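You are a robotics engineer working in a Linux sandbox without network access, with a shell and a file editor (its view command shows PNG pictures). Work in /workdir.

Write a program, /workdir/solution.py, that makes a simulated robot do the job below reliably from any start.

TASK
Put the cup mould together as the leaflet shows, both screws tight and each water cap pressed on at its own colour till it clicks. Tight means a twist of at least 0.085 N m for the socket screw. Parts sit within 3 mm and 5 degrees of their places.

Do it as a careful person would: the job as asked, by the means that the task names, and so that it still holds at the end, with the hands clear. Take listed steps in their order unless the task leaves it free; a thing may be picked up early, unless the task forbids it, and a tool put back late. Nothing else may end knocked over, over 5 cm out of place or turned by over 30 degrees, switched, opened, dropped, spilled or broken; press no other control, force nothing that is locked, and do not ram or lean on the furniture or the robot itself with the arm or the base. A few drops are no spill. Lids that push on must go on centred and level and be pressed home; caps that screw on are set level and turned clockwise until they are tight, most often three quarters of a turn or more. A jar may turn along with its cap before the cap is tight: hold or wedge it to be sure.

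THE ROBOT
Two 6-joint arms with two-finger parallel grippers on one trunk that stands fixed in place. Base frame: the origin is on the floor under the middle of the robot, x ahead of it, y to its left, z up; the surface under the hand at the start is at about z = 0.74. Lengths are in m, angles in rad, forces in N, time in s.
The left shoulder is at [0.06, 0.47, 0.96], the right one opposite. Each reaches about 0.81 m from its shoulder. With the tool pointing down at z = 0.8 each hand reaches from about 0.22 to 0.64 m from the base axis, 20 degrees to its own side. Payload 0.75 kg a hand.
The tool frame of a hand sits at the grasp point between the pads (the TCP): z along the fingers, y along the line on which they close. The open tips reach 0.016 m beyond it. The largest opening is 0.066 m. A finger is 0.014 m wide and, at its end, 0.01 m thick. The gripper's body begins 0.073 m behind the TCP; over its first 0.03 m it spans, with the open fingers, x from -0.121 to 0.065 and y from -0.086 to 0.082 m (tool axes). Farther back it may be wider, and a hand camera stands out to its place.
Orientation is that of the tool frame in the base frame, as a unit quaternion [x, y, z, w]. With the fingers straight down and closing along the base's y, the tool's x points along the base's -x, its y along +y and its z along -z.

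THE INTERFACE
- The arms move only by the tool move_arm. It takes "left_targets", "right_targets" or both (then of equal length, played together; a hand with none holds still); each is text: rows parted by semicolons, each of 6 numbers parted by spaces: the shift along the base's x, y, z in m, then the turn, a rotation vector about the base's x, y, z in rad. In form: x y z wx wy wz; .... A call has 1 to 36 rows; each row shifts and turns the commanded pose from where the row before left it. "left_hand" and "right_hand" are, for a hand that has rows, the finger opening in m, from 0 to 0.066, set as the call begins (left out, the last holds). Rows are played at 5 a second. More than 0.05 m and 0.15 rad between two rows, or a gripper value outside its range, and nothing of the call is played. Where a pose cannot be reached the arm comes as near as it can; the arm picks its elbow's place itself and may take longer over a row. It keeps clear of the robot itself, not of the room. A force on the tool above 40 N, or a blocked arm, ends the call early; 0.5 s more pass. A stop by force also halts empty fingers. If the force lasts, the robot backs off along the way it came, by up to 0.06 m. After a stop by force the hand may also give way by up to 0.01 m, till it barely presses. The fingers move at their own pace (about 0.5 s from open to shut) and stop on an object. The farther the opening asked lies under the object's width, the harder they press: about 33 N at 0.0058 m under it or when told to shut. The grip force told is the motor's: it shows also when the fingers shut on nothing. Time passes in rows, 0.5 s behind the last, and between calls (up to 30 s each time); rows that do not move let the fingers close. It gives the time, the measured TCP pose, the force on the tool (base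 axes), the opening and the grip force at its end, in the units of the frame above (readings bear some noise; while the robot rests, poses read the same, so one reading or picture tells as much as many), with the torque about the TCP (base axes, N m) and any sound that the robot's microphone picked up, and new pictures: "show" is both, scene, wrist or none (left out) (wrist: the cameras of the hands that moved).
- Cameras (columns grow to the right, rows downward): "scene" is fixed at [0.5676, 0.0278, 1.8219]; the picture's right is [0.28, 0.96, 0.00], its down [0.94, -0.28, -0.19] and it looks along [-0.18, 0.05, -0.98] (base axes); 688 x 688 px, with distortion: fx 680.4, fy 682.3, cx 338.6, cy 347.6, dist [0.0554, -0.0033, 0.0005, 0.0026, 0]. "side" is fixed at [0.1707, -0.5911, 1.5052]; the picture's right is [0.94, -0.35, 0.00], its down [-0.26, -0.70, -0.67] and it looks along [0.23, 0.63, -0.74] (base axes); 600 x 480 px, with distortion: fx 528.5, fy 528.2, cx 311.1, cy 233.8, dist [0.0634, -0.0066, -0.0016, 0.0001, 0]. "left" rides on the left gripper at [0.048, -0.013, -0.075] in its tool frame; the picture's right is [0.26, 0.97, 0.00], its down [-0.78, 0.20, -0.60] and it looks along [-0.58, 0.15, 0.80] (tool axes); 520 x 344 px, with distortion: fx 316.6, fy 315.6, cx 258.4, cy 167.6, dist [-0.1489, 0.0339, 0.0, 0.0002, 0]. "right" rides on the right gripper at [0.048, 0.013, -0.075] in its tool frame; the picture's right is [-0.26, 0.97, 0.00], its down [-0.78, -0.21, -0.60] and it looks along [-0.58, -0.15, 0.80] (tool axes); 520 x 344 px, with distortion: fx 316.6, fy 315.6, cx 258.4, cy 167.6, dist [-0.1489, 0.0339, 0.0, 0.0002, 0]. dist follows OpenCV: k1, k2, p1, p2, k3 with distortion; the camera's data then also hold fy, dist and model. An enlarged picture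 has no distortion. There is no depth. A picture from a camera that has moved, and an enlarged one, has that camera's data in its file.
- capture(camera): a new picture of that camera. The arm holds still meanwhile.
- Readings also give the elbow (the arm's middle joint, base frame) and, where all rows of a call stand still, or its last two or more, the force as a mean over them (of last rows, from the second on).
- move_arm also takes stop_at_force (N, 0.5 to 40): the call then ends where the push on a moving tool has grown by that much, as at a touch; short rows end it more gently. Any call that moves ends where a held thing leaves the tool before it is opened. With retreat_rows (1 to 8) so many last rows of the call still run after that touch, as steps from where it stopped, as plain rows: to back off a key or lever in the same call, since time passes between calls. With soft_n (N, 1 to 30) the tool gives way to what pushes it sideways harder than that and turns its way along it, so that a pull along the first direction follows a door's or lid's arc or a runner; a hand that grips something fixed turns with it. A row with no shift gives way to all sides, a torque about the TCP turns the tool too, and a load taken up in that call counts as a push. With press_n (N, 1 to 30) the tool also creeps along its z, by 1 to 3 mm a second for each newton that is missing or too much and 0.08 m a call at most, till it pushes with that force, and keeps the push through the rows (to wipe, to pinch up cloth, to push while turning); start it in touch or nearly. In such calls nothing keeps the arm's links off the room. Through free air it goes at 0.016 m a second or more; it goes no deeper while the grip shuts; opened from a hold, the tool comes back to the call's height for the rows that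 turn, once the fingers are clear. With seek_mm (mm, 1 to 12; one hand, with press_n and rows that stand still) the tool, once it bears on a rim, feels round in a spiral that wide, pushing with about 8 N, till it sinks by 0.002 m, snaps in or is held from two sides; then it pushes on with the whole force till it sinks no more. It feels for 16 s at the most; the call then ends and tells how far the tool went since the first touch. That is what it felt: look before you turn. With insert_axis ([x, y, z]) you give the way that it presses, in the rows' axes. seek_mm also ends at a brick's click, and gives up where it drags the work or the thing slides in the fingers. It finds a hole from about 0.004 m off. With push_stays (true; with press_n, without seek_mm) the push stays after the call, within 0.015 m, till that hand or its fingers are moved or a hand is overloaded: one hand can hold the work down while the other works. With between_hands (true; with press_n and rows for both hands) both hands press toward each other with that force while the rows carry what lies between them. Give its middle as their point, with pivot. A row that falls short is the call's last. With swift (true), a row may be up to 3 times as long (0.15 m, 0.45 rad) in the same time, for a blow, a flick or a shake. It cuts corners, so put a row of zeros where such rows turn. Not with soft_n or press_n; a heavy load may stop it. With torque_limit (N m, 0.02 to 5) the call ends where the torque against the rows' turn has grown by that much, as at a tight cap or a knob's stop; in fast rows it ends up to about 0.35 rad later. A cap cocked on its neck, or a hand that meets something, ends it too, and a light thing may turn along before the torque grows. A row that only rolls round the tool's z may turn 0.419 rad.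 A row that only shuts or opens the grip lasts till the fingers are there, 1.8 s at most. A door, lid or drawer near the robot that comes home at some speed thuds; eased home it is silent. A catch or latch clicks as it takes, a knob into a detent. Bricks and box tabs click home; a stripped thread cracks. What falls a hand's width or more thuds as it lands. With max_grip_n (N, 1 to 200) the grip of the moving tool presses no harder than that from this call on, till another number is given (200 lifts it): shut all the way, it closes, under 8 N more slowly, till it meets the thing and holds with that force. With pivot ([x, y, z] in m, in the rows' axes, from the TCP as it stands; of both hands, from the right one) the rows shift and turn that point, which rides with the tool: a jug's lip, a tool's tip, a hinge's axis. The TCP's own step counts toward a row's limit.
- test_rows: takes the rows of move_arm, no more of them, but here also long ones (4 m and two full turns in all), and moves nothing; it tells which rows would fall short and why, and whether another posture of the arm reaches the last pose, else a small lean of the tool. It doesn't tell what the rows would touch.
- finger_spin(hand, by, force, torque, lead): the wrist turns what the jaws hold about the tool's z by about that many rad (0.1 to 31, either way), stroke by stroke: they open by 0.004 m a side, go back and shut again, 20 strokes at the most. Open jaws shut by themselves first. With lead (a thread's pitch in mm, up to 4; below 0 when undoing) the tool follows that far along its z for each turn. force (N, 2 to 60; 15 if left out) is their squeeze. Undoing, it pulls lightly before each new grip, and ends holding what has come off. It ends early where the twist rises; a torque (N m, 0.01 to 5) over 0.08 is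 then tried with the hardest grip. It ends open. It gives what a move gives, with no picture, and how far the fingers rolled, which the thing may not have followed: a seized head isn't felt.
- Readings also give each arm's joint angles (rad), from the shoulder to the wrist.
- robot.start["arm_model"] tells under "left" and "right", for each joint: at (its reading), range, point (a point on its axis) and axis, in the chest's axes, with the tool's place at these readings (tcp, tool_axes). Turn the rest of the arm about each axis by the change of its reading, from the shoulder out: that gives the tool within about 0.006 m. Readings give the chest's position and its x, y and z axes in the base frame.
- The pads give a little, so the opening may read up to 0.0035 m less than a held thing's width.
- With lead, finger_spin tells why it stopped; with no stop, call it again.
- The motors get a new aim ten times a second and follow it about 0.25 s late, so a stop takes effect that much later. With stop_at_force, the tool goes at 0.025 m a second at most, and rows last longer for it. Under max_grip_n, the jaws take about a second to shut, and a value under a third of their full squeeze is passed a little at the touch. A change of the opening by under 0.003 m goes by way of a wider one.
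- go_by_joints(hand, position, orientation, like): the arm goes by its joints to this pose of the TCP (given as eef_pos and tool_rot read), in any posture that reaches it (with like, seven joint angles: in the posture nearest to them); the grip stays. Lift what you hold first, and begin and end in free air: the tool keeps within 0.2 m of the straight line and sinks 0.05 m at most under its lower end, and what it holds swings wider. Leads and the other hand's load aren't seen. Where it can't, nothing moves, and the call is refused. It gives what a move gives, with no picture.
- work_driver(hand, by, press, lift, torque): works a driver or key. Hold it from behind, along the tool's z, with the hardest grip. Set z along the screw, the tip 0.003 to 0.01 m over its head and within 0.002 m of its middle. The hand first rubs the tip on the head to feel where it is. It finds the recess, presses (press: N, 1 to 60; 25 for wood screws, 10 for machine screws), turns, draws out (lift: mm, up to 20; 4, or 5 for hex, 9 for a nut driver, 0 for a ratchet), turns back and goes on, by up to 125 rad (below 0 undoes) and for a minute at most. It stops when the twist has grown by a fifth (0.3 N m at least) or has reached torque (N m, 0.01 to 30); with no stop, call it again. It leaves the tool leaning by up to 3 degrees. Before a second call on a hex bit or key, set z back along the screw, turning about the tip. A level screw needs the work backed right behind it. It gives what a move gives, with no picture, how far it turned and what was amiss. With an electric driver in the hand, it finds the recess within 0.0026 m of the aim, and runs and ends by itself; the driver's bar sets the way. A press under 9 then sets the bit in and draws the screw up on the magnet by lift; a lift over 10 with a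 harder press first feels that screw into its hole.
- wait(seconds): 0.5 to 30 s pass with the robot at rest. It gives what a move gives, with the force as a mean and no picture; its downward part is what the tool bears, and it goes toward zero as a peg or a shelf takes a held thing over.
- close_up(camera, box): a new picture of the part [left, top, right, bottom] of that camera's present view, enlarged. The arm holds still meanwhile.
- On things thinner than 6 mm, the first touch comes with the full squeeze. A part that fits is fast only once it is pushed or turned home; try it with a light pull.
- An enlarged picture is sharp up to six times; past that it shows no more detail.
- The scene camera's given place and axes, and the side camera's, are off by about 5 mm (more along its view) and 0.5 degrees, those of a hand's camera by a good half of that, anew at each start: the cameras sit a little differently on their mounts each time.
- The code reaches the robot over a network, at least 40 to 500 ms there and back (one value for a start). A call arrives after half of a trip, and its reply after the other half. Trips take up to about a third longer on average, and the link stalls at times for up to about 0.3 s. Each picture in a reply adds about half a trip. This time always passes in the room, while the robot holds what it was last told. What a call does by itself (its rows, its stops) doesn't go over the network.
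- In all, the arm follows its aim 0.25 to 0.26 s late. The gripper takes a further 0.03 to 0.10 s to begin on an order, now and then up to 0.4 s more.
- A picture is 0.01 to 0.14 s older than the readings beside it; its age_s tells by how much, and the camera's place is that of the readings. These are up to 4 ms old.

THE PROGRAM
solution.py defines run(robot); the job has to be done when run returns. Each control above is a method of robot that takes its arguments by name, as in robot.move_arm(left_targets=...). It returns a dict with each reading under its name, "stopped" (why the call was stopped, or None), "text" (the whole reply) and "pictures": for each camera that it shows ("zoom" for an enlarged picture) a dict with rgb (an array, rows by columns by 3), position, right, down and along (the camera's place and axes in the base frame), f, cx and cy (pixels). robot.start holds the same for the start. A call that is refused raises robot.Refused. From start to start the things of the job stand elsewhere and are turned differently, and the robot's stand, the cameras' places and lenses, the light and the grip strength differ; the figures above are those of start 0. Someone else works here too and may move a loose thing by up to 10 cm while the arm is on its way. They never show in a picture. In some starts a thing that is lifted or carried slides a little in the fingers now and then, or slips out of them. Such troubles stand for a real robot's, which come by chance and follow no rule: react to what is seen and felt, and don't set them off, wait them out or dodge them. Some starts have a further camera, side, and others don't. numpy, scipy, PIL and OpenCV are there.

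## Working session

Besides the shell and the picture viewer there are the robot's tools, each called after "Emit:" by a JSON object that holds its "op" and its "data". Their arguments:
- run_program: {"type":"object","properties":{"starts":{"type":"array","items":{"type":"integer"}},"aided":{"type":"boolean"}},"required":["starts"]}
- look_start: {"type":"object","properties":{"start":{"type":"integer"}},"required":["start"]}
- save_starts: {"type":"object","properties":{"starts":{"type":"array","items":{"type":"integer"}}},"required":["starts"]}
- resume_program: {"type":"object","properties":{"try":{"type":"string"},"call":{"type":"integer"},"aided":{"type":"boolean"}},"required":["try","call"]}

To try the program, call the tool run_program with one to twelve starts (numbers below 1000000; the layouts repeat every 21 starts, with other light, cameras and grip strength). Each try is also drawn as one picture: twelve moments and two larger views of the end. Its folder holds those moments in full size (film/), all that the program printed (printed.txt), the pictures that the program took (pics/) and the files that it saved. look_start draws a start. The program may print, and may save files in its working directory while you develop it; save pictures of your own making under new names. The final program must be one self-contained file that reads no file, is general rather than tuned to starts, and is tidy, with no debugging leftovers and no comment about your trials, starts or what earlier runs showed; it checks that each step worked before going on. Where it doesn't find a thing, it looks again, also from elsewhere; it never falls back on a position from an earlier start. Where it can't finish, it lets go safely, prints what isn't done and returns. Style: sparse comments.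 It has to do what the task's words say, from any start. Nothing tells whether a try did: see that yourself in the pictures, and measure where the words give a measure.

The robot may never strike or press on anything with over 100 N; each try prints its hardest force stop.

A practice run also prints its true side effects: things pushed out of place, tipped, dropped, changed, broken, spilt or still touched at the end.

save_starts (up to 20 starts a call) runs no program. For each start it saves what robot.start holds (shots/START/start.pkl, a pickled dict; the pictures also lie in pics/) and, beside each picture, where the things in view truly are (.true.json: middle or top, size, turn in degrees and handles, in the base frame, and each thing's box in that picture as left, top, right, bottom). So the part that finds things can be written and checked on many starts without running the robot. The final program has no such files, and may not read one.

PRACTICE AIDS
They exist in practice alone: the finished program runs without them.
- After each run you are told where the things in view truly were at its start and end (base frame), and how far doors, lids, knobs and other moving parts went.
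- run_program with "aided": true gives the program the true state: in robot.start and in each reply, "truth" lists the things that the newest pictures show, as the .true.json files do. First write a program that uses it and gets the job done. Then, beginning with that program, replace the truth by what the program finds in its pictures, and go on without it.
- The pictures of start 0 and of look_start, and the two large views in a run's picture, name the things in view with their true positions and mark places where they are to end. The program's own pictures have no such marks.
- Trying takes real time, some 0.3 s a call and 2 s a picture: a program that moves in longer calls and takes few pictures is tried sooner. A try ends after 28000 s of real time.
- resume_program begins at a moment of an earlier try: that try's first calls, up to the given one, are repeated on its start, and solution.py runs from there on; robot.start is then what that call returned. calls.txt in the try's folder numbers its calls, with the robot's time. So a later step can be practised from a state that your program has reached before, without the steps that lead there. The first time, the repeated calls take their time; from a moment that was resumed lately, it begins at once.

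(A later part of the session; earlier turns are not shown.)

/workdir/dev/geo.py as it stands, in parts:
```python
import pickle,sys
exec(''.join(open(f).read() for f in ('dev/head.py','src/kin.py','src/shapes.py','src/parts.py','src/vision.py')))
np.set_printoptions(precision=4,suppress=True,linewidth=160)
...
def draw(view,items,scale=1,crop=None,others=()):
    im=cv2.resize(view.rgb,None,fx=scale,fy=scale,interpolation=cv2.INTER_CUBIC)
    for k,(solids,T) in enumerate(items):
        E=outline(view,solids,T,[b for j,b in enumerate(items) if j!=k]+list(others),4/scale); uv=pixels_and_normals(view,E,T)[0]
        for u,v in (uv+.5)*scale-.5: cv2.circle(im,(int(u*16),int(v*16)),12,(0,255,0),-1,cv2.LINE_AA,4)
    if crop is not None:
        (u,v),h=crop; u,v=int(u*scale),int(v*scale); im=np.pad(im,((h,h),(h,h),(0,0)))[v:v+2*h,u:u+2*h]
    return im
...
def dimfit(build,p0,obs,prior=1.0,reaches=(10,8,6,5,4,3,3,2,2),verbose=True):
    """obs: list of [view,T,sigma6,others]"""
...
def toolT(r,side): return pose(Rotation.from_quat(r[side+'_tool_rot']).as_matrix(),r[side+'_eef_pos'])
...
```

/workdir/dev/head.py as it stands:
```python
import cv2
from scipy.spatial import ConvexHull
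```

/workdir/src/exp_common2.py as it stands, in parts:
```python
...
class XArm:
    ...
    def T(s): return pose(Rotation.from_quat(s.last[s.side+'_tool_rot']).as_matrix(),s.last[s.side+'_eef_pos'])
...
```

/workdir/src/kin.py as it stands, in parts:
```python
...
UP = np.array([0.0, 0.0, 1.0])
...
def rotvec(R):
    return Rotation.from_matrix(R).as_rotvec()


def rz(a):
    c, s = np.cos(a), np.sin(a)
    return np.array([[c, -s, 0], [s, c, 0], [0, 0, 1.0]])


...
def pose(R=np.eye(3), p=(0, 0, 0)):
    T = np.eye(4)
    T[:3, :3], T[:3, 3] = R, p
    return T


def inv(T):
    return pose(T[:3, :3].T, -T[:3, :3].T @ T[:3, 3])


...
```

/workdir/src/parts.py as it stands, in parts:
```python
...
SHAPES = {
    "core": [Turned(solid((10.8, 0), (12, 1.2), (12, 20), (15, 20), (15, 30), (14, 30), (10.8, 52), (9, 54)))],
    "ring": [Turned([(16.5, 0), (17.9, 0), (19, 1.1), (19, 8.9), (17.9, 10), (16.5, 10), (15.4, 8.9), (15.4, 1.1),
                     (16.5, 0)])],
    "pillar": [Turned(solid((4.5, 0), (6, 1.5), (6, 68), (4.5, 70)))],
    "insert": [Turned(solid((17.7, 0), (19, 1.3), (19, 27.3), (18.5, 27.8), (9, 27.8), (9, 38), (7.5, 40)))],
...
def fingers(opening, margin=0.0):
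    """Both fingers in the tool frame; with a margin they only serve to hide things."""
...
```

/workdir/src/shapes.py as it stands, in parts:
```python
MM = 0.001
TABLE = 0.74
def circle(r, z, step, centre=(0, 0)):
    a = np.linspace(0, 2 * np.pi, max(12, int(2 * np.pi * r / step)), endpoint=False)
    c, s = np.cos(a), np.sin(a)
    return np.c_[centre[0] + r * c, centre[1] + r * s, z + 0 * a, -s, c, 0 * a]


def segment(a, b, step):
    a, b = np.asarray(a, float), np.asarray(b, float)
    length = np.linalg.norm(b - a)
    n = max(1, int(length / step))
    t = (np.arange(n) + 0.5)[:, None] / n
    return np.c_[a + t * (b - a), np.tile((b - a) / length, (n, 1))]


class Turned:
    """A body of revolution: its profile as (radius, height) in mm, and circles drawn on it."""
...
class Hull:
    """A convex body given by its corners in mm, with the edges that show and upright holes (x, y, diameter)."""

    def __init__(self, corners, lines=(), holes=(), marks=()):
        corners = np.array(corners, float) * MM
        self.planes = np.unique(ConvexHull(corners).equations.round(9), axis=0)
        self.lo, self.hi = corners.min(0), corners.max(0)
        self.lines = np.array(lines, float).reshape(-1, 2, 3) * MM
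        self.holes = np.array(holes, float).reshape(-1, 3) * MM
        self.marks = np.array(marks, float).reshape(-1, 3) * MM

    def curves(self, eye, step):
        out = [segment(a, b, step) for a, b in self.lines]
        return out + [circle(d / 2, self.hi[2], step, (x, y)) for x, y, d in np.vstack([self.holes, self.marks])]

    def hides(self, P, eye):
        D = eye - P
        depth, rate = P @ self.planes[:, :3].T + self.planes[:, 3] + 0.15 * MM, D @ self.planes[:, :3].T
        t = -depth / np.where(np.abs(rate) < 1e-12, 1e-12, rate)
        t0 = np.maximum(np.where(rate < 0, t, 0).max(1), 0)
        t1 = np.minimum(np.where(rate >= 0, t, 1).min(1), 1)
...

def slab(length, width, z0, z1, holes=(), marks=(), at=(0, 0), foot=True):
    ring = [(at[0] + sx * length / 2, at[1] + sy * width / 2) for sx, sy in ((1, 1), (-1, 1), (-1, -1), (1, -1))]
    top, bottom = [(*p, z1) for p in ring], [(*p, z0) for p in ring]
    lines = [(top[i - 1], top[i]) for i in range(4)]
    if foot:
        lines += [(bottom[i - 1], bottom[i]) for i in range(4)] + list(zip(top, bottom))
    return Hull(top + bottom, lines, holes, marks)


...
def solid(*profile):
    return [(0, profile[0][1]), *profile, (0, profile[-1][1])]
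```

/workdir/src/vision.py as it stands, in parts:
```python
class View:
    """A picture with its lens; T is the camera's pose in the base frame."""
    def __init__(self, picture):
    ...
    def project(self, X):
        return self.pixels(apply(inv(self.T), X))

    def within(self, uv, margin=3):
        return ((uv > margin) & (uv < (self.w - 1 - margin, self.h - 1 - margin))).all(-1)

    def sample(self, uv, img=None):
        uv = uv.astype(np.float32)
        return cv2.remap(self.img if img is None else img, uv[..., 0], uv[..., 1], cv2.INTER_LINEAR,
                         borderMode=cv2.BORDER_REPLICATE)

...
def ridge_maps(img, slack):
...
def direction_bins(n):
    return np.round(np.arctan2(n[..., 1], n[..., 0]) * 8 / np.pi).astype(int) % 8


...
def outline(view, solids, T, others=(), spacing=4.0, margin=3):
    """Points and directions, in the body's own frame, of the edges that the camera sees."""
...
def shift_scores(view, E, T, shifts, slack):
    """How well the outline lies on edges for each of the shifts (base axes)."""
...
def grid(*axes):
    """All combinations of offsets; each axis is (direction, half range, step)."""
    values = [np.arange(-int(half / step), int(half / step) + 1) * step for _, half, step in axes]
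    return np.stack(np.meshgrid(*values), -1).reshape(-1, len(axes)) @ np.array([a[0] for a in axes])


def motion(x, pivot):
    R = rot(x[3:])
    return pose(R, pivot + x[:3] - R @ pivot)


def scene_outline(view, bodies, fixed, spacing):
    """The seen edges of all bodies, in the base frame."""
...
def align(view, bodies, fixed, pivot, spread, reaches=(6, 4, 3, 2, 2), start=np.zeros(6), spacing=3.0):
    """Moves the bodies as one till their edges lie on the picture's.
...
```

View /workdir/my/z.png

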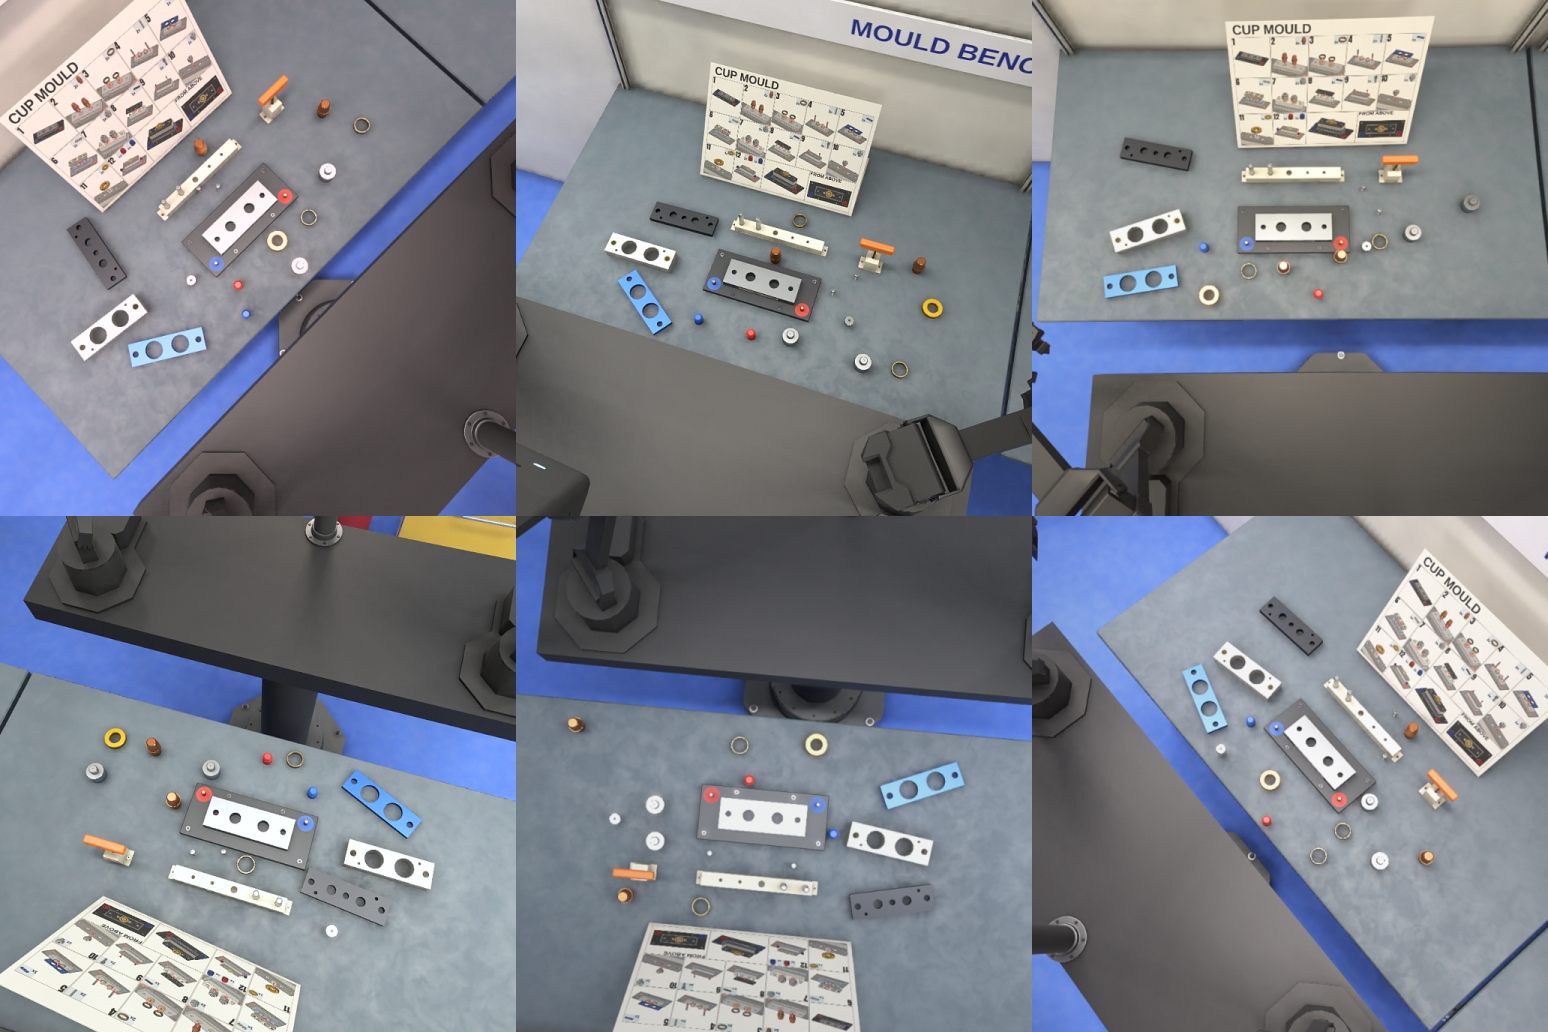

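View /workdir/my/r.png

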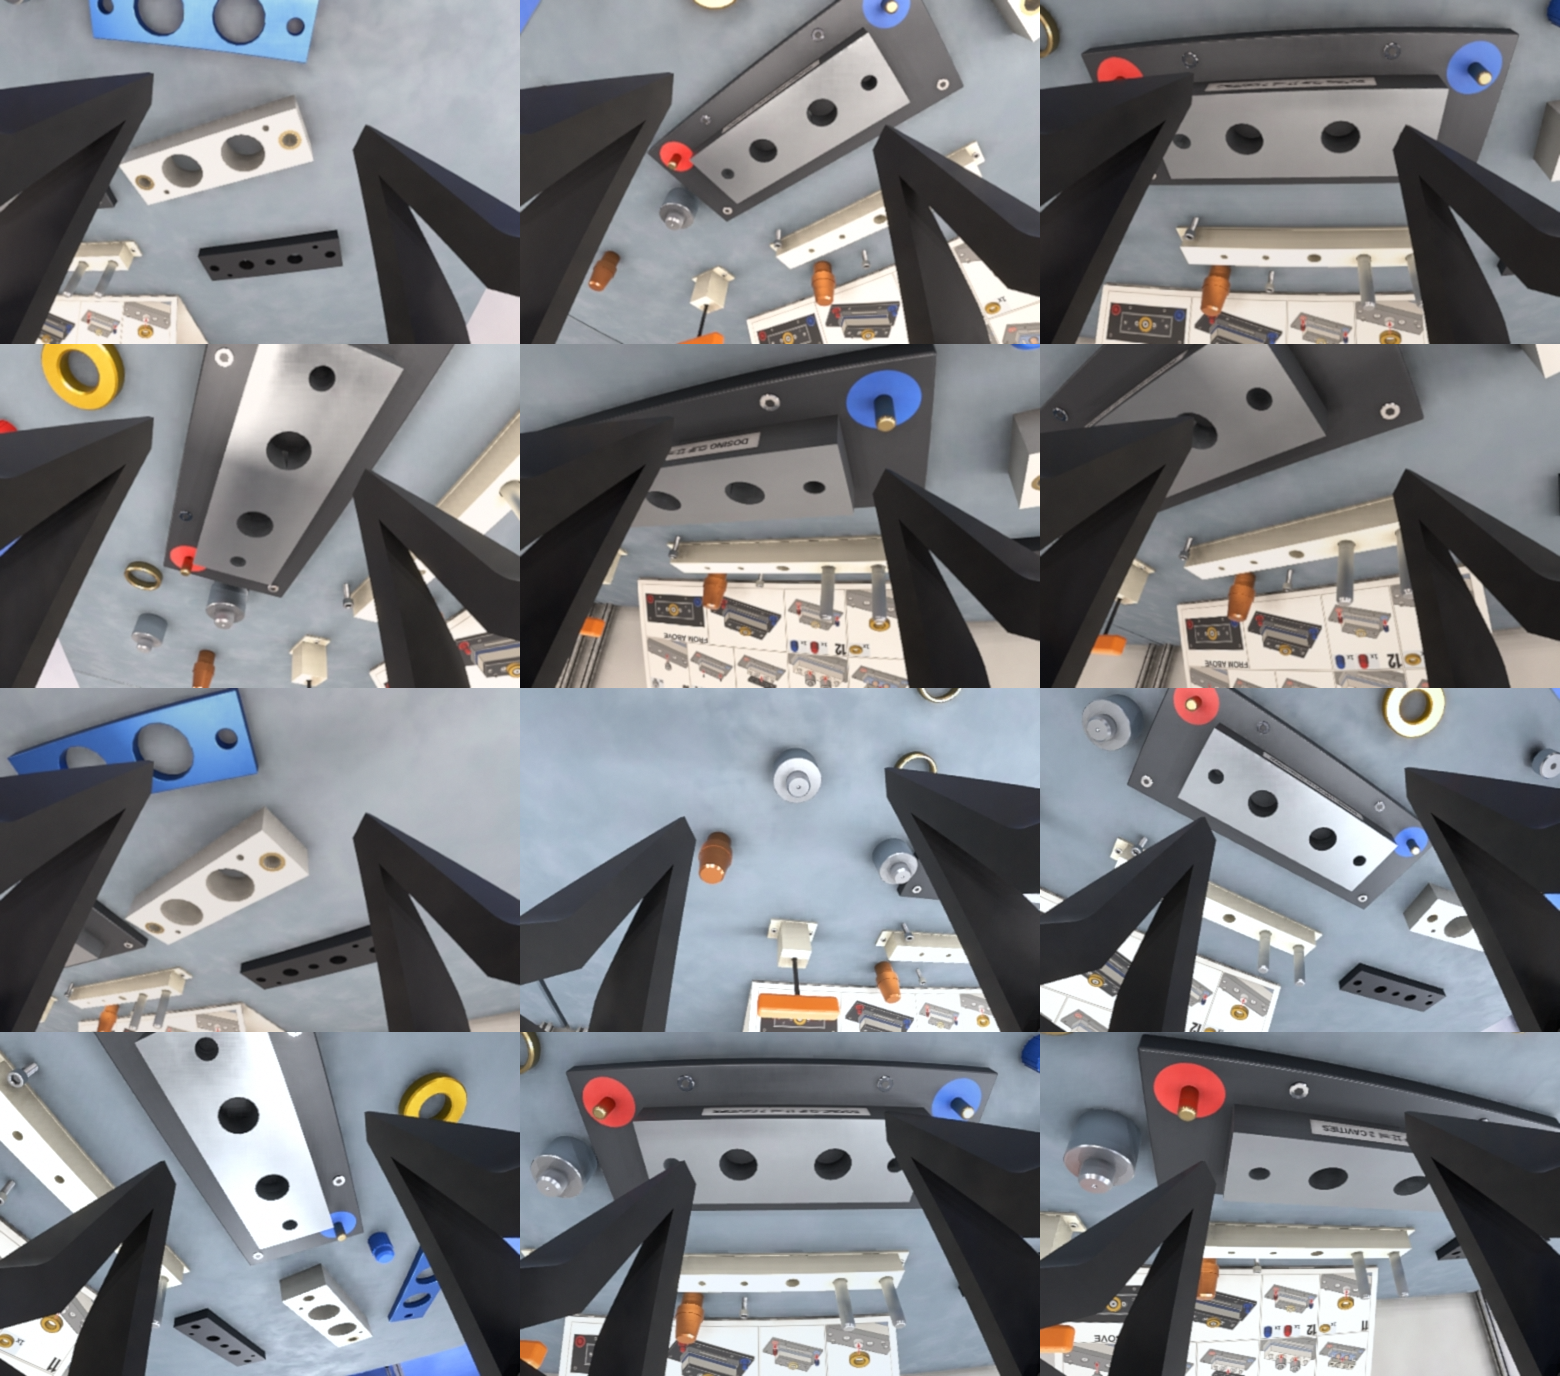

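```bash
cd /workdir && cat > dev/h1.py <<'E'
exec(open('dev/geo.py').read())
d=pickle.load(open('runs/008_start21/d.pkl','rb'))
a=d['mould']['rgb']; d2=pickle.load(open('runs/008_start33/d.pkl','rb'))
s,c,r=d2['views'][4]; b=cv2.resize(r['pictures'][s]['rgb'],None,fx=2,fy=2,interpolation=cv2.INTER_CUBIC)
s,c,r=d2['views'][7]; e=cv2.resize(r['pictures'][s]['rgb'],None,fx=2,fy=2,interpolation=cv2.INTER_CUBIC)
cv2.imwrite('my/z.png',np.vstack([np.hstack([a,b]),np.hstack([d2['mould']['rgb'],e])])[...,::-1])
print({k:v for k,v in d['mould'].items() if k!='rgb'})
E
python dev/h1.py
```

```text
{'position': array([0.2713, 0.1727, 1.8189]), 'right': array([-0.708 , -0.7062,  0.    ]), 'down': array([-0.701 ,  0.7027, -0.122 ]), 'along': array([ 0.0862, -0.0864, -0.9925]), 'f': 2328.1, 'cx': 421.1, 'cy': 569.2, 'age_s': 0.033}
```

View /workdir/my/z.png

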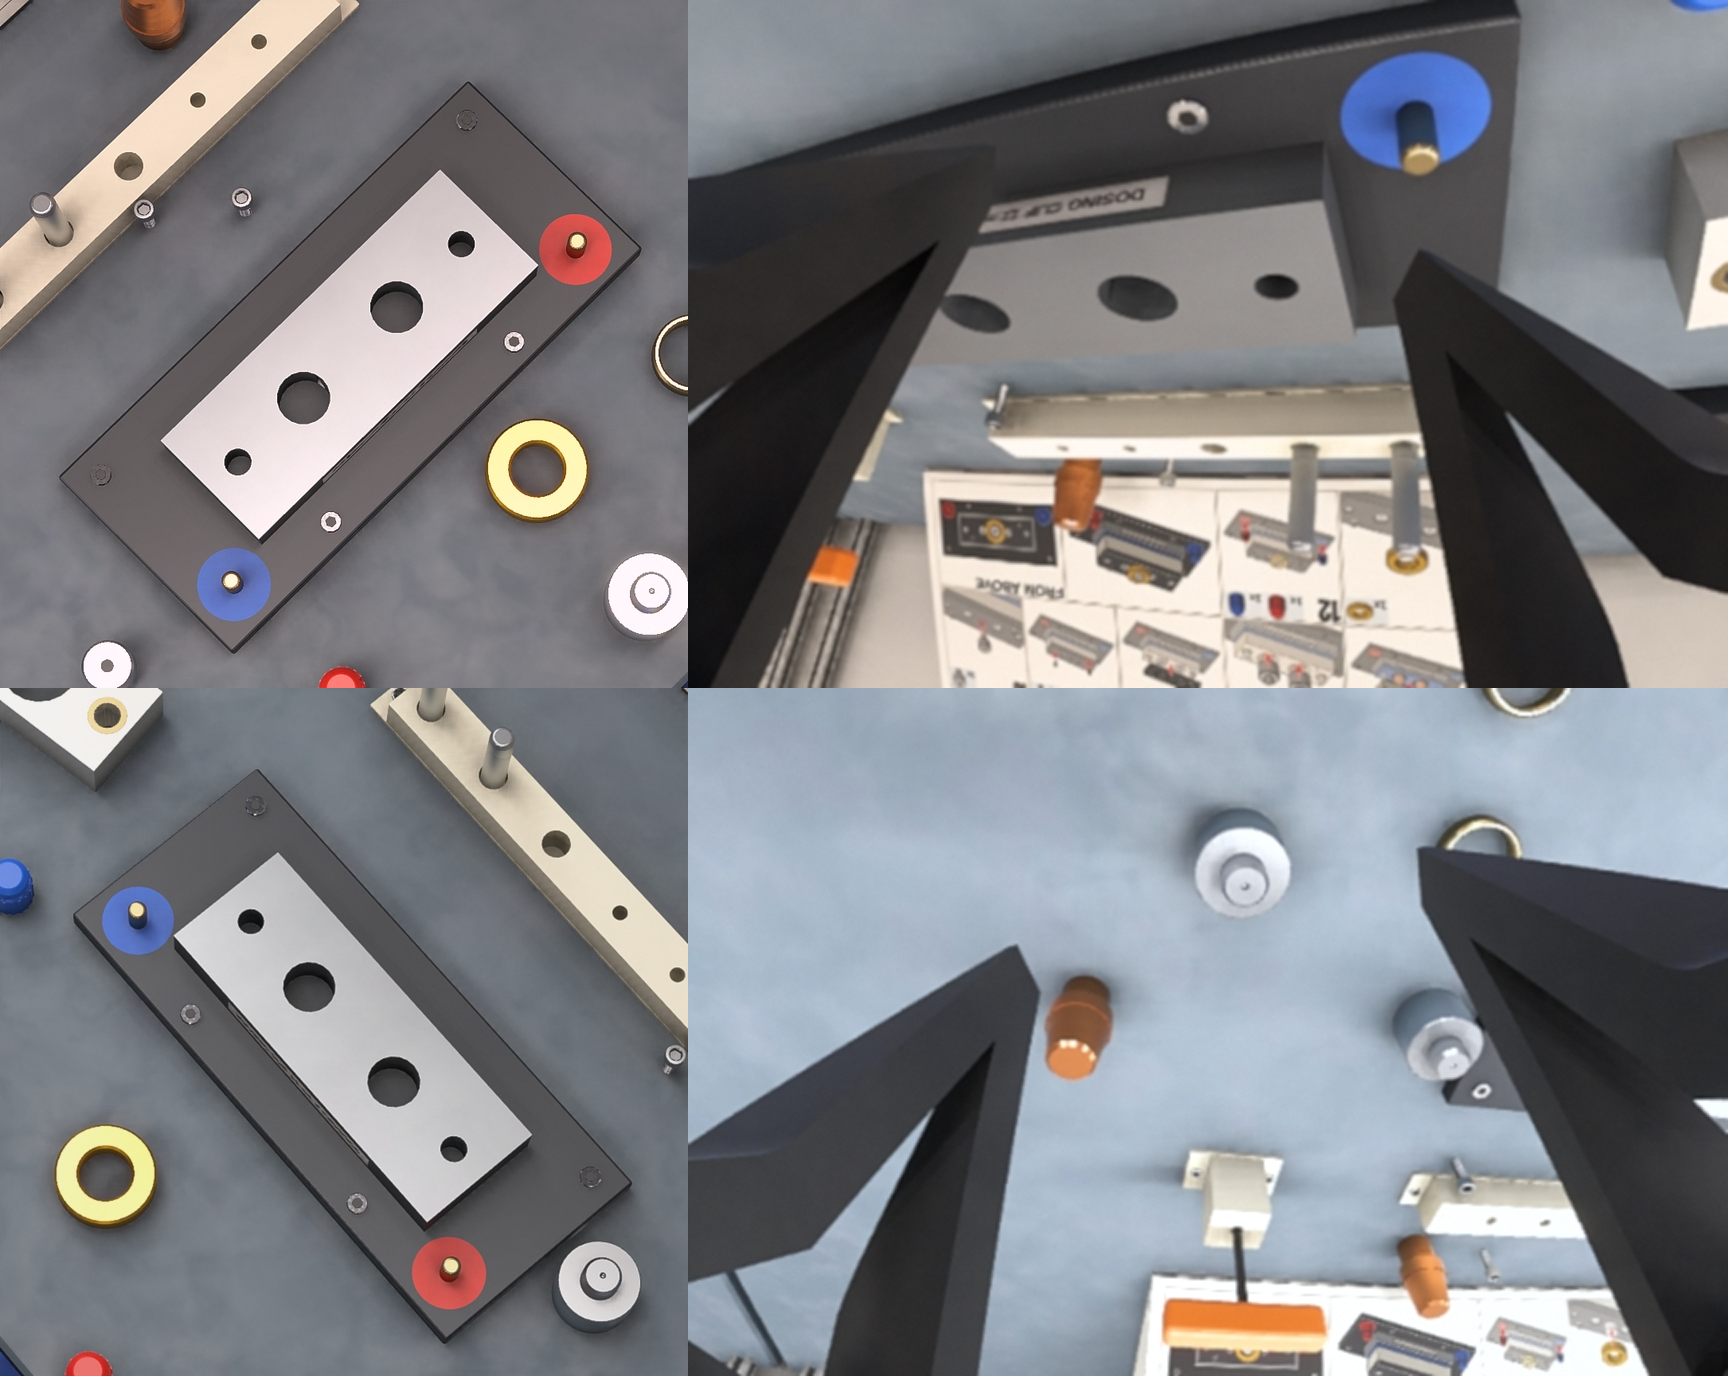

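```bash
cd /workdir && python - <<'E'
s=open('src/shapes.py').read()
s=s.replace('''    def __init__(self, corners, lines=(), holes=(), marks=()):
''','''    def __init__(self, corners, lines=(), holes=(), marks=(), rounded=False):
''').replace('''        self.marks = np.array(marks, float).reshape(-1, 3) * MM

    def curves(self, eye, step):
        out = [segment(a, b, step) for a, b in self.lines]
''','''        self.marks = np.array(marks, float).reshape(-1, 3) * MM
        self.rounded = rounded

    def curves(self, eye, step):
        lines = self.lines
        if self.rounded:
            faces = np.abs(lines.mean(1) @ self.planes[:, :3].T + self.planes[:, 3]) < 1e-7
            front = self.planes @ np.r_[eye, 1] > 0
            lines = lines[(faces & front).any(1) & (faces & ~front).any(1)]
        out = [segment(a, b, step) for a, b in lines]
''')
s=s[:s.index('def slab(')]+'''def frame(length, width, z, at=(0, 0)):
    return [(at[0] + sx * length / 2, at[1] + sy * width / 2, z) for sx, sy in ((1, 1), (-1, 1), (-1, -1), (1, -1))]


def sides(corners):
    return [(corners[i - 1], corners[i]) for i in range(4)]


def slab(length, width, z0, z1, holes=(), marks=(), at=(0, 0), foot=True):
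    top, bottom = frame(length, width, z1, at), frame(length, width, z0, at)
    return Hull(top + bottom, sides(top) + (sides(bottom) + list(zip(top, bottom)) if foot else []), holes, marks)


def bevelled(length, width, z0, z1, bevel, marks=()):
    """A slab with rounded edges, which show only where they bound it."""
    rims = [frame(length - 2 * b, width - 2 * b, z)
            for b, z in ((bevel, z0), (0, z0 + bevel), (0, z1 - bevel), (bevel, z1))]
    return Hull(sum(rims, []), sum(map(sides, rims), []), (), marks, rounded=True)
'''
open('src/shapes.py','w').write(s)
E
cat > src/find.py <<'E'


AREA = np.array([(0.14, -0.68), (0.84, 0.68)])


def flat_search(view, solid, count=4, step=0.002):
    """Likely poses, on the table, of a body with a flat top that looks the same when turned by half a turn."""
    x, y = (np.arange(a, b, step) for a, b in AREA.T)
    uv = view.project(np.stack([*np.meshgrid(x, y), np.full((len(y), len(x)), TABLE + solid.hi[2])], -1))
    maps = ridge_maps(view.sample(uv), 2) * view.within(uv)
    E = np.vstack(solid.curves(UP, 3 * step))
    E = E[E[:, 2] > solid.hi[2] - 1e-6]
    pad = int(np.abs(E[:, :2]).max() * 1.5 / step)
    maps = np.pad(maps, ((0, 0), (pad, pad), (pad, pad)))
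    best, yaw = np.zeros((2, len(y), len(x)), np.float32)
    for a in np.radians(np.arange(-90, 90, 3)):
        score = np.zeros_like(best)
        for (i, j, _), b in zip(np.round(E[:, :3] @ rz(a).T / step).astype(int) + pad,
                                direction_bins(E[:, 3:] @ rz(a + np.pi / 2).T)):
            score += maps[b, j:j + len(y), i:i + len(x)]
        yaw[score > best] = a
        best = np.maximum(best, score)
    out = []
    for _ in range(count):
        j, i = np.unravel_index(best.argmax(), best.shape)
        out.append((best[j, i] / len(E), pose(rz(yaw[j, i]), (x[i], y[j], TABLE))))
        cv2.circle(best, (int(i), int(j)), int(0.02 / step), 0, -1)
    return out
E
sed -i "s#'src/vision.py')#'src/vision.py','src/find.py')#" dev/geo.py
cat > dev/h2.py <<'E'
exec(open('dev/geo.py').read())
import time
for i in (21,23,26,29,31,33):
    d=pickle.load(open(f'runs/008_start{i}/d.pkl','rb')); v=View(d['scene']); print(i,d['M'])
    for k in ('base','stripper','cavity','runner','rack'):
        t0=time.time(); L=flat_search(v,SHAPES[k][0])
        print('  ',k,[(round(float(s),2),*(T[:2,3]).round(3).tolist(),round(np.degrees(rotvec(T[:3,:3])[2]))) for s,T in L],round(time.time()-t0,1))
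E
python dev/h2.py
```

```text
Traceback (most recent call last):
  File "/workdir/dev/h2.py", line 1, in <module>
    exec(open('dev/geo.py').read())
    ~~~~^^^^^^^^^^^^^^^^^^^^^^^^^^^
  File "<string>", line 2, in <module>
  File "<string>", line 214, in <module>
NameError: name 'solid' is not defined
```

```bash
cd /workdir && cat >> src/shapes.py <<'E'


def pair(x, y, d):
    return [(x, y, d), (-x, -y, d)]


def solid(*profile):
    return [(0, profile[0][1]), *profile, (0, profile[-1][1])]
E
python dev/h2.py
```

```text
21 [0.46  0.033 0.772]
   base [(0.87, 0.458, 0.034, -90), (0.53, 0.71, -0.074, 87), (0.53, 0.718, 0.164, -90), (0.52, 0.484, 0.412, 84)] 1.1
   stripper [(0.83, 0.49, 0.416, 84), (0.81, 0.366, 0.356, 57), (0.53, 0.636, 0.324, -9), (0.48, 0.718, -0.06, -81)] 1.0
   cavity [(0.81, 0.488, 0.412, 84), (0.68, 0.364, 0.352, 57), (0.53, 0.63, 0.322, -9), (0.46, 0.714, -0.056, -87)] 1.1
   runner [(0.68, 0.636, 0.324, -9), (0.64, 0.49, 0.416, 84), (0.54, 0.366, 0.354, 57), (0.5, 0.714, -0.086, -90)] 1.1
   rack [(0.73, 0.596, 0.034, -90), (0.61, 0.596, -0.008, -90), (0.56, 0.594, 0.012, 87), (0.56, 0.594, 0.054, 87)] 1.0
23 [ 0.41  -0.067  0.772]
   base [(0.88, 0.42, -0.06, -90), (0.61, 0.398, 0.254, -90), (0.61, 0.522, 0.186, -90), (0.53, 0.692, -0.13, -90)] 0.9
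   stripper [(0.86, 0.41, 0.262, -90), (0.82, 0.288, 0.198, 54), (0.56, 0.534, 0.194, -87), (0.52, 0.722, -0.134, -87)] 1.0
   cavity [(0.85, 0.404, 0.256, -90), (0.7, 0.282, 0.192, 54), (0.57, 0.526, 0.188, -90), (0.48, 0.71, -0.138, -87)] 1.1
   runner [(0.71, 0.532, 0.192, -90), (0.67, 0.41, 0.262, -90), (0.55, 0.286, 0.196, 54), (0.5, 0.72, -0.116, -90)] 1.1
   rack [(0.74, 0.56, -0.058, -90), (0.61, 0.56, -0.1, -90), (0.54, 0.56, -0.014, -90), (0.54, 0.562, -0.038, 87)] 1.0
26 [0.51  0.183 0.772]
   base [(0.88, 0.51, 0.186, -90), (0.57, 0.498, 0.526, -72), (0.54, 0.746, 0.002, -90), (0.53, 0.746, 0.028, -90)] 0.9
   stripper [(0.84, 0.506, 0.534, -69), (0.8, 0.382, 0.542, -81), (0.53, 0.7, 0.524, 78), (0.48, 0.754, 0.018, -81)] 1.0
   cavity [(0.81, 0.5, 0.528, -69), (0.67, 0.38, 0.536, -81), (0.53, 0.692, 0.52, 78), (0.45, 0.742, 0.002, -87)] 1.2
   runner [(0.67, 0.698, 0.524, 78), (0.65, 0.504, 0.532, -69), (0.53, 0.382, 0.54, -81), (0.48, 0.748, -0.004, -87)] 1.1
   rack [(0.73, 0.648, 0.188, -90), (0.61, 0.648, 0.146, -90), (0.54, 0.648, 0.23, -90), (0.54, 0.646, 0.166, 87)] 1.1
29 [0.51  0.033 0.772]
   base [(0.88, 0.5, 0.036, -90), (0.59, 0.506, 0.322, -90), (0.54, 0.776, 0.032, 84), (0.54, 0.384, 0.284, 66)] 1.0
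   stripper [(0.85, 0.498, 0.328, -90), (0.79, 0.376, 0.29, 66), (0.52, 0.782, 0.124, 81), (0.51, 0.77, 0.034, 84)] 1.1
   cavity [(0.84, 0.502, 0.324, -90), (0.69, 0.382, 0.286, 66), (0.49, 0.78, 0.126, 84), (0.47, 0.586, 0.256, 84)] 1.3
   runner [(0.66, 0.584, 0.258, 84), (0.66, 0.498, 0.328, -90), (0.57, 0.378, 0.288, 66), (0.51, 0.78, 0.126, 87)] 1.2
   rack [(0.75, 0.636, 0.036, -90), (0.64, 0.636, -0.006, -90), (0.59, 0.636, 0.076, -90), (0.58, 0.638, 0.056, 87)] 1.2
31 [ 0.46  -0.117  0.772]
   base [(0.83, 0.454, -0.128, -90), (0.55, 0.722, -0.254, -90), (0.54, 0.484, 0.138, 81), (0.53, 0.356, 0.194, -66)] 0.9
   stripper [(0.84, 0.482, 0.142, 81), (0.83, 0.354, 0.2, -66), (0.5, 0.728, -0.204, 81), (0.49, 0.716, -0.004, -90)] 1.0
   cavity [(0.8, 0.482, 0.138, 81), (0.71, 0.356, 0.196, -66), (0.47, 0.734, -0.01, -84), (0.46, 0.718, -0.25, 84)] 1.2
   runner [(0.63, 0.482, 0.142, 81), (0.58, 0.604, 0.156, -78), (0.58, 0.354, 0.2, -66), (0.48, 0.72, -0.25, 84)] 1.2
   rack [(0.75, 0.592, -0.128, -90), (0.63, 0.592, -0.17, -90), (0.58, 0.592, -0.086, -90), (0.56, 0.59, -0.108, 87)] 1.2
33 [ 0.46  -0.017  0.772]
   base [(0.87, 0.462, -0.018, -90), (0.56, 0.614, 0.27, -84), (0.54, 0.726, -0.198, -90), (0.53, 0.726, -0.166, -90)] 1.1
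   stripper [(0.82, 0.464, 0.254, -78), (0.78, 0.342, 0.262, 75), (0.57, 0.622, 0.278, -84), (0.48, 0.732, -0.172, -81)] 1.1
   cavity [(0.79, 0.46, 0.246, -78), (0.64, 0.34, 0.254, 75), (0.57, 0.616, 0.27, -84), (0.46, 0.722, -0.192, -87)] 1.5
   runner [(0.73, 0.62, 0.276, -84), (0.63, 0.464, 0.252, -78), (0.5, 0.342, 0.26, 75), (0.48, 0.732, -0.192, -90)] 1.2
   rack [(0.73, 0.598, -0.014, -90), (0.6, 0.598, -0.056, -90), (0.54, 0.598, 0.028, -90), (0.53, 0.416, -0.004, -90)] 1.2
```

```bash
cd /workdir && cat > dev/h3.py <<'E'
exec(open('dev/geo.py').read())
import time
OBS=[]
for i in (21,23,26,29,31,33):
    d=pickle.load(open(f'runs/008_start{i}/d.pkl','rb')); v=View(d['scene'])
    T=flat_search(v,SHAPES['base'][0],1)[0][1]; z=View(d['mould'])
    D,sh,C=align(z,[(SHAPES['base'],T)],[],T[:3,3],[.01,.01,.01,.01,.01,.03],(10,8,6,4,3,2,2)); print(i,sh,(D@T)[:3,3])
    OBS.append(('scene',i,z,D@T,[]))
    B=pose(rz(-np.pi/2),d['M']+[0,.002,-.032]); mounts={}
    for side,cmd,r in d['views']:
        v=View(r['pictures'][side]); Tr=toolT(r,side); v.T=inv(Tr)@v.T
        F=fingers(0.0661); E=outline(v,F,np.eye(4)); G=grid(*[(e,.010,.001) for e in np.eye(3)]); sc=shift_scores(v,E,np.eye(4),G,3)
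        D,sh,C=align(v,[(F,np.eye(4))],[],v.T[:3,3],[.003]*3+[.005]*3,start=np.r_[G[sc.argmax()],0,0,0]); mount=inv(D)@v.T
        txt=f'{side} mount {(D[:3,3]*1e3).round(1)} {sh:.2f}'
        v.T=Tr@mount
        fx=[(fingers(0.0661,1.5),Tr)]; bodies=[(SHAPES['base'],B)]
        E=scene_outline(v,bodies,fx,5); eye=v.T[:3,3]; best=(0,)
        if len(E)<100: print(txt); continue
        for a in np.radians(np.arange(-6,7,2)):
            M=motion(np.r_[0,0,0,v.T[:3,2]*a],eye)
            G=grid((v.T[:3,0],.036,.002),(v.T[:3,1],.036,.002),(v.T[:3,2],.015,.005)); sc=shift_scores(v,E,M,G,5)
            if sc.max()>best[0]: best=(sc.max(),np.r_[G[sc.argmax()],v.T[:3,2]*a])
        D,sh,C=align(v,bodies,fx,eye,[.02]*3+[.1]*3,(12,10,8,6,4,3,2,2),best[1])
        Tt=inv(D)@Tr
        print(txt,len(E),round(best[0],2),round(sh,2),((Tt-Tr)[:3,3]*1000).round(1),np.degrees(rotvec(Tt[:3,:3]@Tr[:3,:3].T)).round(2))
        v.cache={}
        if sh>.55: OBS.append((side,i,v,D@B,fx))
import dill
E
sed -i 's/^import dill/pickle.dump(OBS,open("my\/obs.pkl","wb"))/' dev/h3.py && time python dev/h3.py
```

```text
21 0.9842342342342343 [0.456  0.0339 0.7416]
left mount [-3.9  3.4  7.9] 0.97
left mount [-4.5  3.3  7.9] 0.92 336 0.72 0.99 [-2.6 -2.1 -2.3] [-2.19 -2.32  0.05]
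left mount [-3.9  3.6  8.1] 0.87 417 0.75 0.96 [-3.  -2.6 -0.4] [-2.18 -2.07 -0.  ]
left mount [-4.4  3.5  7.8] 0.87 413 0.69 0.99 [-2.4 -2.  -1.2] [-2.12 -2.72  0.42]
left mount [-3.9  3.6  8.1] 0.93 311 0.68 0.84 [-4.7 -3.8  1.7] [-2.68 -1.08 -0.76]
left mount [-3.7  3.4  8.1] 0.96 206 0.66 0.82 [ 0.3 -1.9 -0.4] [-2.15 -2.27  0.09]
left mount [-4.2  3.5  8.1] 0.97
right mount [-1.1 -0.1 -0.4] 0.94
right mount [-1.4 -0.1 -0.6] 0.83 401 0.71 0.92 [ 0.7  8.  -2.3] [-1.7  -3.24  1.06]
right mount [-1.3 -0.4 -0.5] 0.84 400 0.67 0.9 [-0.   8.5 -3.7] [-1.88 -2.95  1.5 ]
right mount [-0.9 -0.2 -0.5] 0.90 289 0.61 0.84 [-1.6 13.2  0. ] [-1.   -2.8   3.39]
right mount [-1.3 -0.2 -0.7] 0.80 191 0.77 0.99 [-1.4 11.3 -2.4] [-1.97 -3.11  2.5 ]
right mount [-0.9 -0.4 -0.4] 0.93
23 0.9782608695652174 [ 0.4171 -0.0616  0.7464]
left mount [-1.7  0.7  6.4] 0.97
left mount [-1.9  0.8  6.4] 0.86 351 0.73 0.94 [ 1.5  5.6 -2.1] [ 1.   -1.   -2.89]
left mount [-1.9  1.   6.8] 0.99 381 0.76 0.98 [ 0.6  5.2 -2.7] [ 0.77 -1.18 -2.98]
left mount [-1.6  0.5  6.5] 0.88 285 0.62 0.81 [ 2.5  4.5 -3. ] [ 1.43 -1.69 -3.47]
left mount [-1.8  1.1  6.4] 0.95 186 0.68 0.98 [ 0.4  4.1 -2.8] [ 1.53 -1.88 -3.19]
left mount [-2.   1.1  6.6] 0.98
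right mount [-0.6 -0.6  0.6] 0.87
right mount [-0.6 -0.6  0.9] 0.86 376 0.69 0.98 [-0.7  9.5 -0.9] [ 1.39 -0.46  2.46]
right mount [-0.8 -0.5  1.4] 0.89 400 0.66 0.9 [-0.1 10.1 -0.3] [ 1.21 -0.61  2.28]
right mount [-0.5 -0.5  1. ] 0.84 418 0.75 0.97 [-0.8  9.6 -0.6] [ 0.97 -0.45  2.38]
right mount [-0.8 -0.5  0.8] 0.78 306 0.67 0.88 [-0.   9.8 -0.1] [ 0.4  -0.81  2.26]
right mount [-0.6 -0.5  0.5] 0.82 192 0.73 0.98 [ 0.4  9.6 -0.7] [ 0.5  -1.94  2.07]
right mount [-0.6 -0.3  0.8] 0.96
26 0.9674735249621785 [0.5121 0.1849 0.7313]
left mount [-2.7  0.7  0.6] 0.94 237 0.73 0.91 [ 5.6 10.  -6.5] [ 3.36 -0.22 -1.05]
left mount [-2.4  0.5  0.5] 0.94 349 0.73 0.99 [ 3.6  9.4 -1.7] [ 3.7  -0.28 -0.26]
left mount [-2.4  0.8  0.5] 0.94 419 0.69 0.97 [ 4.1  7.7 -0.8] [ 3.97 -0.37 -0.41]
left mount [-2.7  0.8  0.6] 0.93 397 0.69 0.93 [ 1.1  6.7 -3.6] [ 3.29  0.11 -0.91]
left mount [-2.5  0.7  0.6] 0.94 335 0.59 0.78 [ 6.1  4.4 -1.4] [ 2.95 -0.12 -0.7 ]
left mount [-2.6  1.   0.2] 0.84 214 0.7 0.83 [ 3.9  2.3 -6.8] [ 3.71  0.29 -0.52]
left mount [-2.4  0.6  0.8] 0.97 278 0.67 0.86 [ 3.8  5.1 -6. ] [ 2.71  0.96 -1.79]
right mount [ 2.2  0.2 -3.1] 0.97
right mount [ 2.3 -0.  -3.3] 0.96
29 0.9878234398782344 [0.4993 0.0355 0.7371]
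left mount [ 2.1 -1.3  0.1] 0.97
left mount [ 2.  -1.1 -0.2] 0.82 378 0.66 0.97 [ 3.6  5.2 -3.9] [ 3.86 -3.03 -1.11]
left mount [ 2.6 -1.2  0.4] 0.94 436 0.67 0.95 [ 3.6  4.4 -3.1] [ 3.97 -3.02 -1.28]
left mount [ 2.  -1.2  0.3] 0.98 427 0.67 0.97 [ 1.5  4.5 -5.3] [ 3.73 -2.8  -1.68]
left mount [ 2.4 -1.3  0.1] 0.89 302 0.66 0.78 [ 2.7 -0.2 -2.6] [ 3.05 -2.54 -3.38]
left mount [ 2.2 -1.3  0.5] 0.83 184 0.66 0.96 [ 0.8  1.4 -5.3] [ 3.68 -3.   -2.84]
left mount [ 2.5 -1.3 -0.2] 0.96 153 0.66 0.81 [ 4.7 -0.9 -9. ] [ 3.45 -1.17 -3.87]
right mount [0.6 5.1 3.5] 0.93
right mount [-0.2  5.7  3. ] 0.82 299 0.66 0.85 [ 2.1  6.7 -0.9] [ 0.13 -0.58  1.05]
right mount [0.5 5.3 3.2] 0.88 183 0.72 0.98 [ 0.5  7.  -2.2] [-0.23 -1.09  0.88]
right mount [0.6 5.  3.5] 0.95 123 0.7 0.89 [ 1.3  8.4 -2.1] [-0.57 -0.5   1.06]
31 0.8295964125560538 [ 0.4535 -0.1284  0.75  ]
left mount [ 2.8 -1.  -0.5] 0.89
left mount [ 2.8 -1.  -0.3] 0.78 288 0.55 0.78 [ -9.8 -14.    2.3] [-1.23 -5.17 -2.6 ]
left mount [ 2.9 -1.1 -0. ] 0.96 189 0.6 1.0 [ -6.3 -10.1  -1.5] [ 0.35 -6.33 -0.9 ]
left mount [ 2.8 -1.  -0.4] 0.86
right mount [-0.2  3.2 -1.9] 0.92 138 0.76 0.95 [-0.8  8.7 -2.5] [ 0.7  -0.54  2.46]
right mount [-0.3  3.1 -1.9] 0.90 364 0.72 0.97 [0.  6.1 0.5] [1.46 0.49 2.88]
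right mount [ 0.   3.4 -1.9] 0.83 402 0.66 0.95 [0.2 7.1 1.9] [0.98 0.32 2.7 ]
right mount [-0.7  3.4 -1.9] 0.96 448 0.71 0.97 [-0.2  6.7  1. ] [0.88 0.29 2.72]
right mount [-0.6  3.2 -1.6] 0.85 319 0.66 0.89 [1.3 6.  0.4] [0.09 0.11 2.28]
right mount [-0.5  3.4 -2. ] 0.84 189 0.74 0.98 [ 0.6  6.4 -0.5] [ 0.67 -0.85  2.57]
right mount [-0.5  3.5 -2. ] 0.97 208 0.76 0.89 [-0.6  9.9 -5. ] [ 0.82 -1.56  2.23]
33 0.9524886877828054 [ 0.4645 -0.0159  0.7278]
left mount [ 2.  -0.9 -2.7] 0.90
left mount [ 2.1 -1.  -3.1] 0.87 384 0.66 0.94 [-1.2  6.2  0. ] [-2.54  1.67 -2.44]
left mount [ 2.2 -1.1 -2.8] 0.91 410 0.7 0.95 [-0.1  6.6  0.5] [-1.96  1.98 -2.06]
left mount [ 2.1 -0.9 -2.7] 0.98 424 0.6 0.97 [-0.5  5.2  1.2] [-2.89  1.08 -1.83]
left mount [ 2.4 -1.4 -3.3] 0.86 304 0.62 0.71 [ 3.   9.1 -1.1] [-1.14  0.5  -0.7 ]
left mount [ 2.5 -1.4 -3. ] 0.81 192 0.7 0.97 [ 0.4  6.3 -0.3] [-2.08 -0.25 -1.24]
left mount [ 2.5 -1.1 -2.8] 0.85
right mount [-2.6  2.3  1.2] 0.89
right mount [-1.9  1.6  1.4] 0.93 390 0.72 0.93 [ 1.4  2.9 -0.3] [0.39 1.33 1.11]
right mount [-2.6  1.7  1.7] 0.83 395 0.68 0.87 [ 1.2  3.2 -1.6] [1.01 0.69 1.16]
right mount [-2.6  2.1  1.3] 0.82 423 0.74 0.95 [ 2.1  2.2 -0.7] [0.25 1.1  0.91]
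right mount [-2.   2.1  1.3] 0.88 307 0.66 0.82 [ 3.7 -0.4 -2.6] [-0.04  0.44  0.29]
right mount [-2.4  2.1  1.4] 0.80 191 0.76 0.98 [ 1.6  2.9 -2.1] [ 0.28 -0.04  0.51]
right mount [-2.2  2.4  1.6] 0.94
real	3m0.269s
user	2m55.820s
sys	0m4.603s
```

```bash
cd /workdir && cat > dev/h4.py <<'E'
exec(open('dev/geo.py').read())
OBS=pickle.load(open('my/obs.pkl','rb'))
def build(L,W,d1,d2,x1,BL,BW,bz,bev,nx,ny,dd,nr,nz,sx,sy,tx,ty,sd,sz):
    return [slab(L,W,bz,32,pair(x1,0,d1)+pair(30,0,d2),foot=False),
      bevelled(BL,BW,0,bz,bev,[(s*nx,ny,dd) for s in(1,-1)]),
      *[Turned(solid((nr,bz),(nr,nz-1),(nr-1,nz)),at=(s*nx,ny,0)) for s in(1,-1)],
      *[Hull(frame(1,1,sz-.01,(s*x,y))+frame(1,1,sz,(s*x,y)),marks=[(s*x,y,sd)]) for s in(1,-1) for x,y in((sx,sy),(tx,ty))]]
p0=dict(L=180,W=64,d1=12.3,d2=24.3,x1=72,BL=268,BW=115,bz=12,bev=.8,nx=112,ny=-36,dd=34,nr=4.4,nz=28,sx=120,sy=44,tx=60,ty=-46,sd=9.5,sz=12.3)
sel=[o for o in OBS if o[0]=='scene']+[o for o in OBS if o[0]!='scene'][::2]
obs=[[o[2],o[3],np.array([.01,.01,.01,.02,.02,.02]),o[4]] for o in sel]
p=dimfit(build,p0,obs,prior=2.0,reaches=(6,5,4,3,3,2,2,2))
p=dimfit(build,p,obs,prior=2.0,reaches=(2,2))
ims=[draw(o[0],[(build(**p),o[1])],1,others=o[3]) for o in obs]
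cv2.imwrite('my/z.png',np.vstack([np.hstack(ims[:2]),np.hstack([cv2.resize(ims[k],(688,455)) for k in(7,9)]),np.hstack([cv2.resize(ims[k],(688,455)) for k in(12,15)])])[...,::-1])
E
time python dev/h4.py
```

```text
L=180.32(0.13) W=64.35(0.05) d1=11.99(0.05) d2=23.91(0.04) x1=72.03(0.06) BL=268.74(0.19) BW=115.62(0.09) bz=12.28(0.06) bev=1.02(0.07) nx=111.99(0.08) ny=-35.99(0.03) dd=34.17(0.04) nr=4.35(0.02) nz=28.04(0.07) sx=119.99(0.10) sy=44.18(0.07) tx=60.01(0.06) ty=-46.98(0.06) sd=9.35(0.05) sz=13.69(0.08) rms 0.23
L=180.29(0.13) W=64.34(0.05) d1=11.99(0.05) d2=23.90(0.04) x1=72.02(0.06) BL=269.15(0.19) BW=115.64(0.09) bz=12.26(0.05) bev=1.09(0.07) nx=111.98(0.08) ny=-35.98(0.03) dd=34.18(0.04) nr=4.35(0.02) nz=28.06(0.07) sx=120.01(0.10) sy=44.12(0.07) tx=59.99(0.06) ty=-46.99(0.06) sd=9.38(0.05) sz=13.68(0.08) rms 0.22
real	0m40.797s
user	0m41.927s
sys	0m4.118s
```

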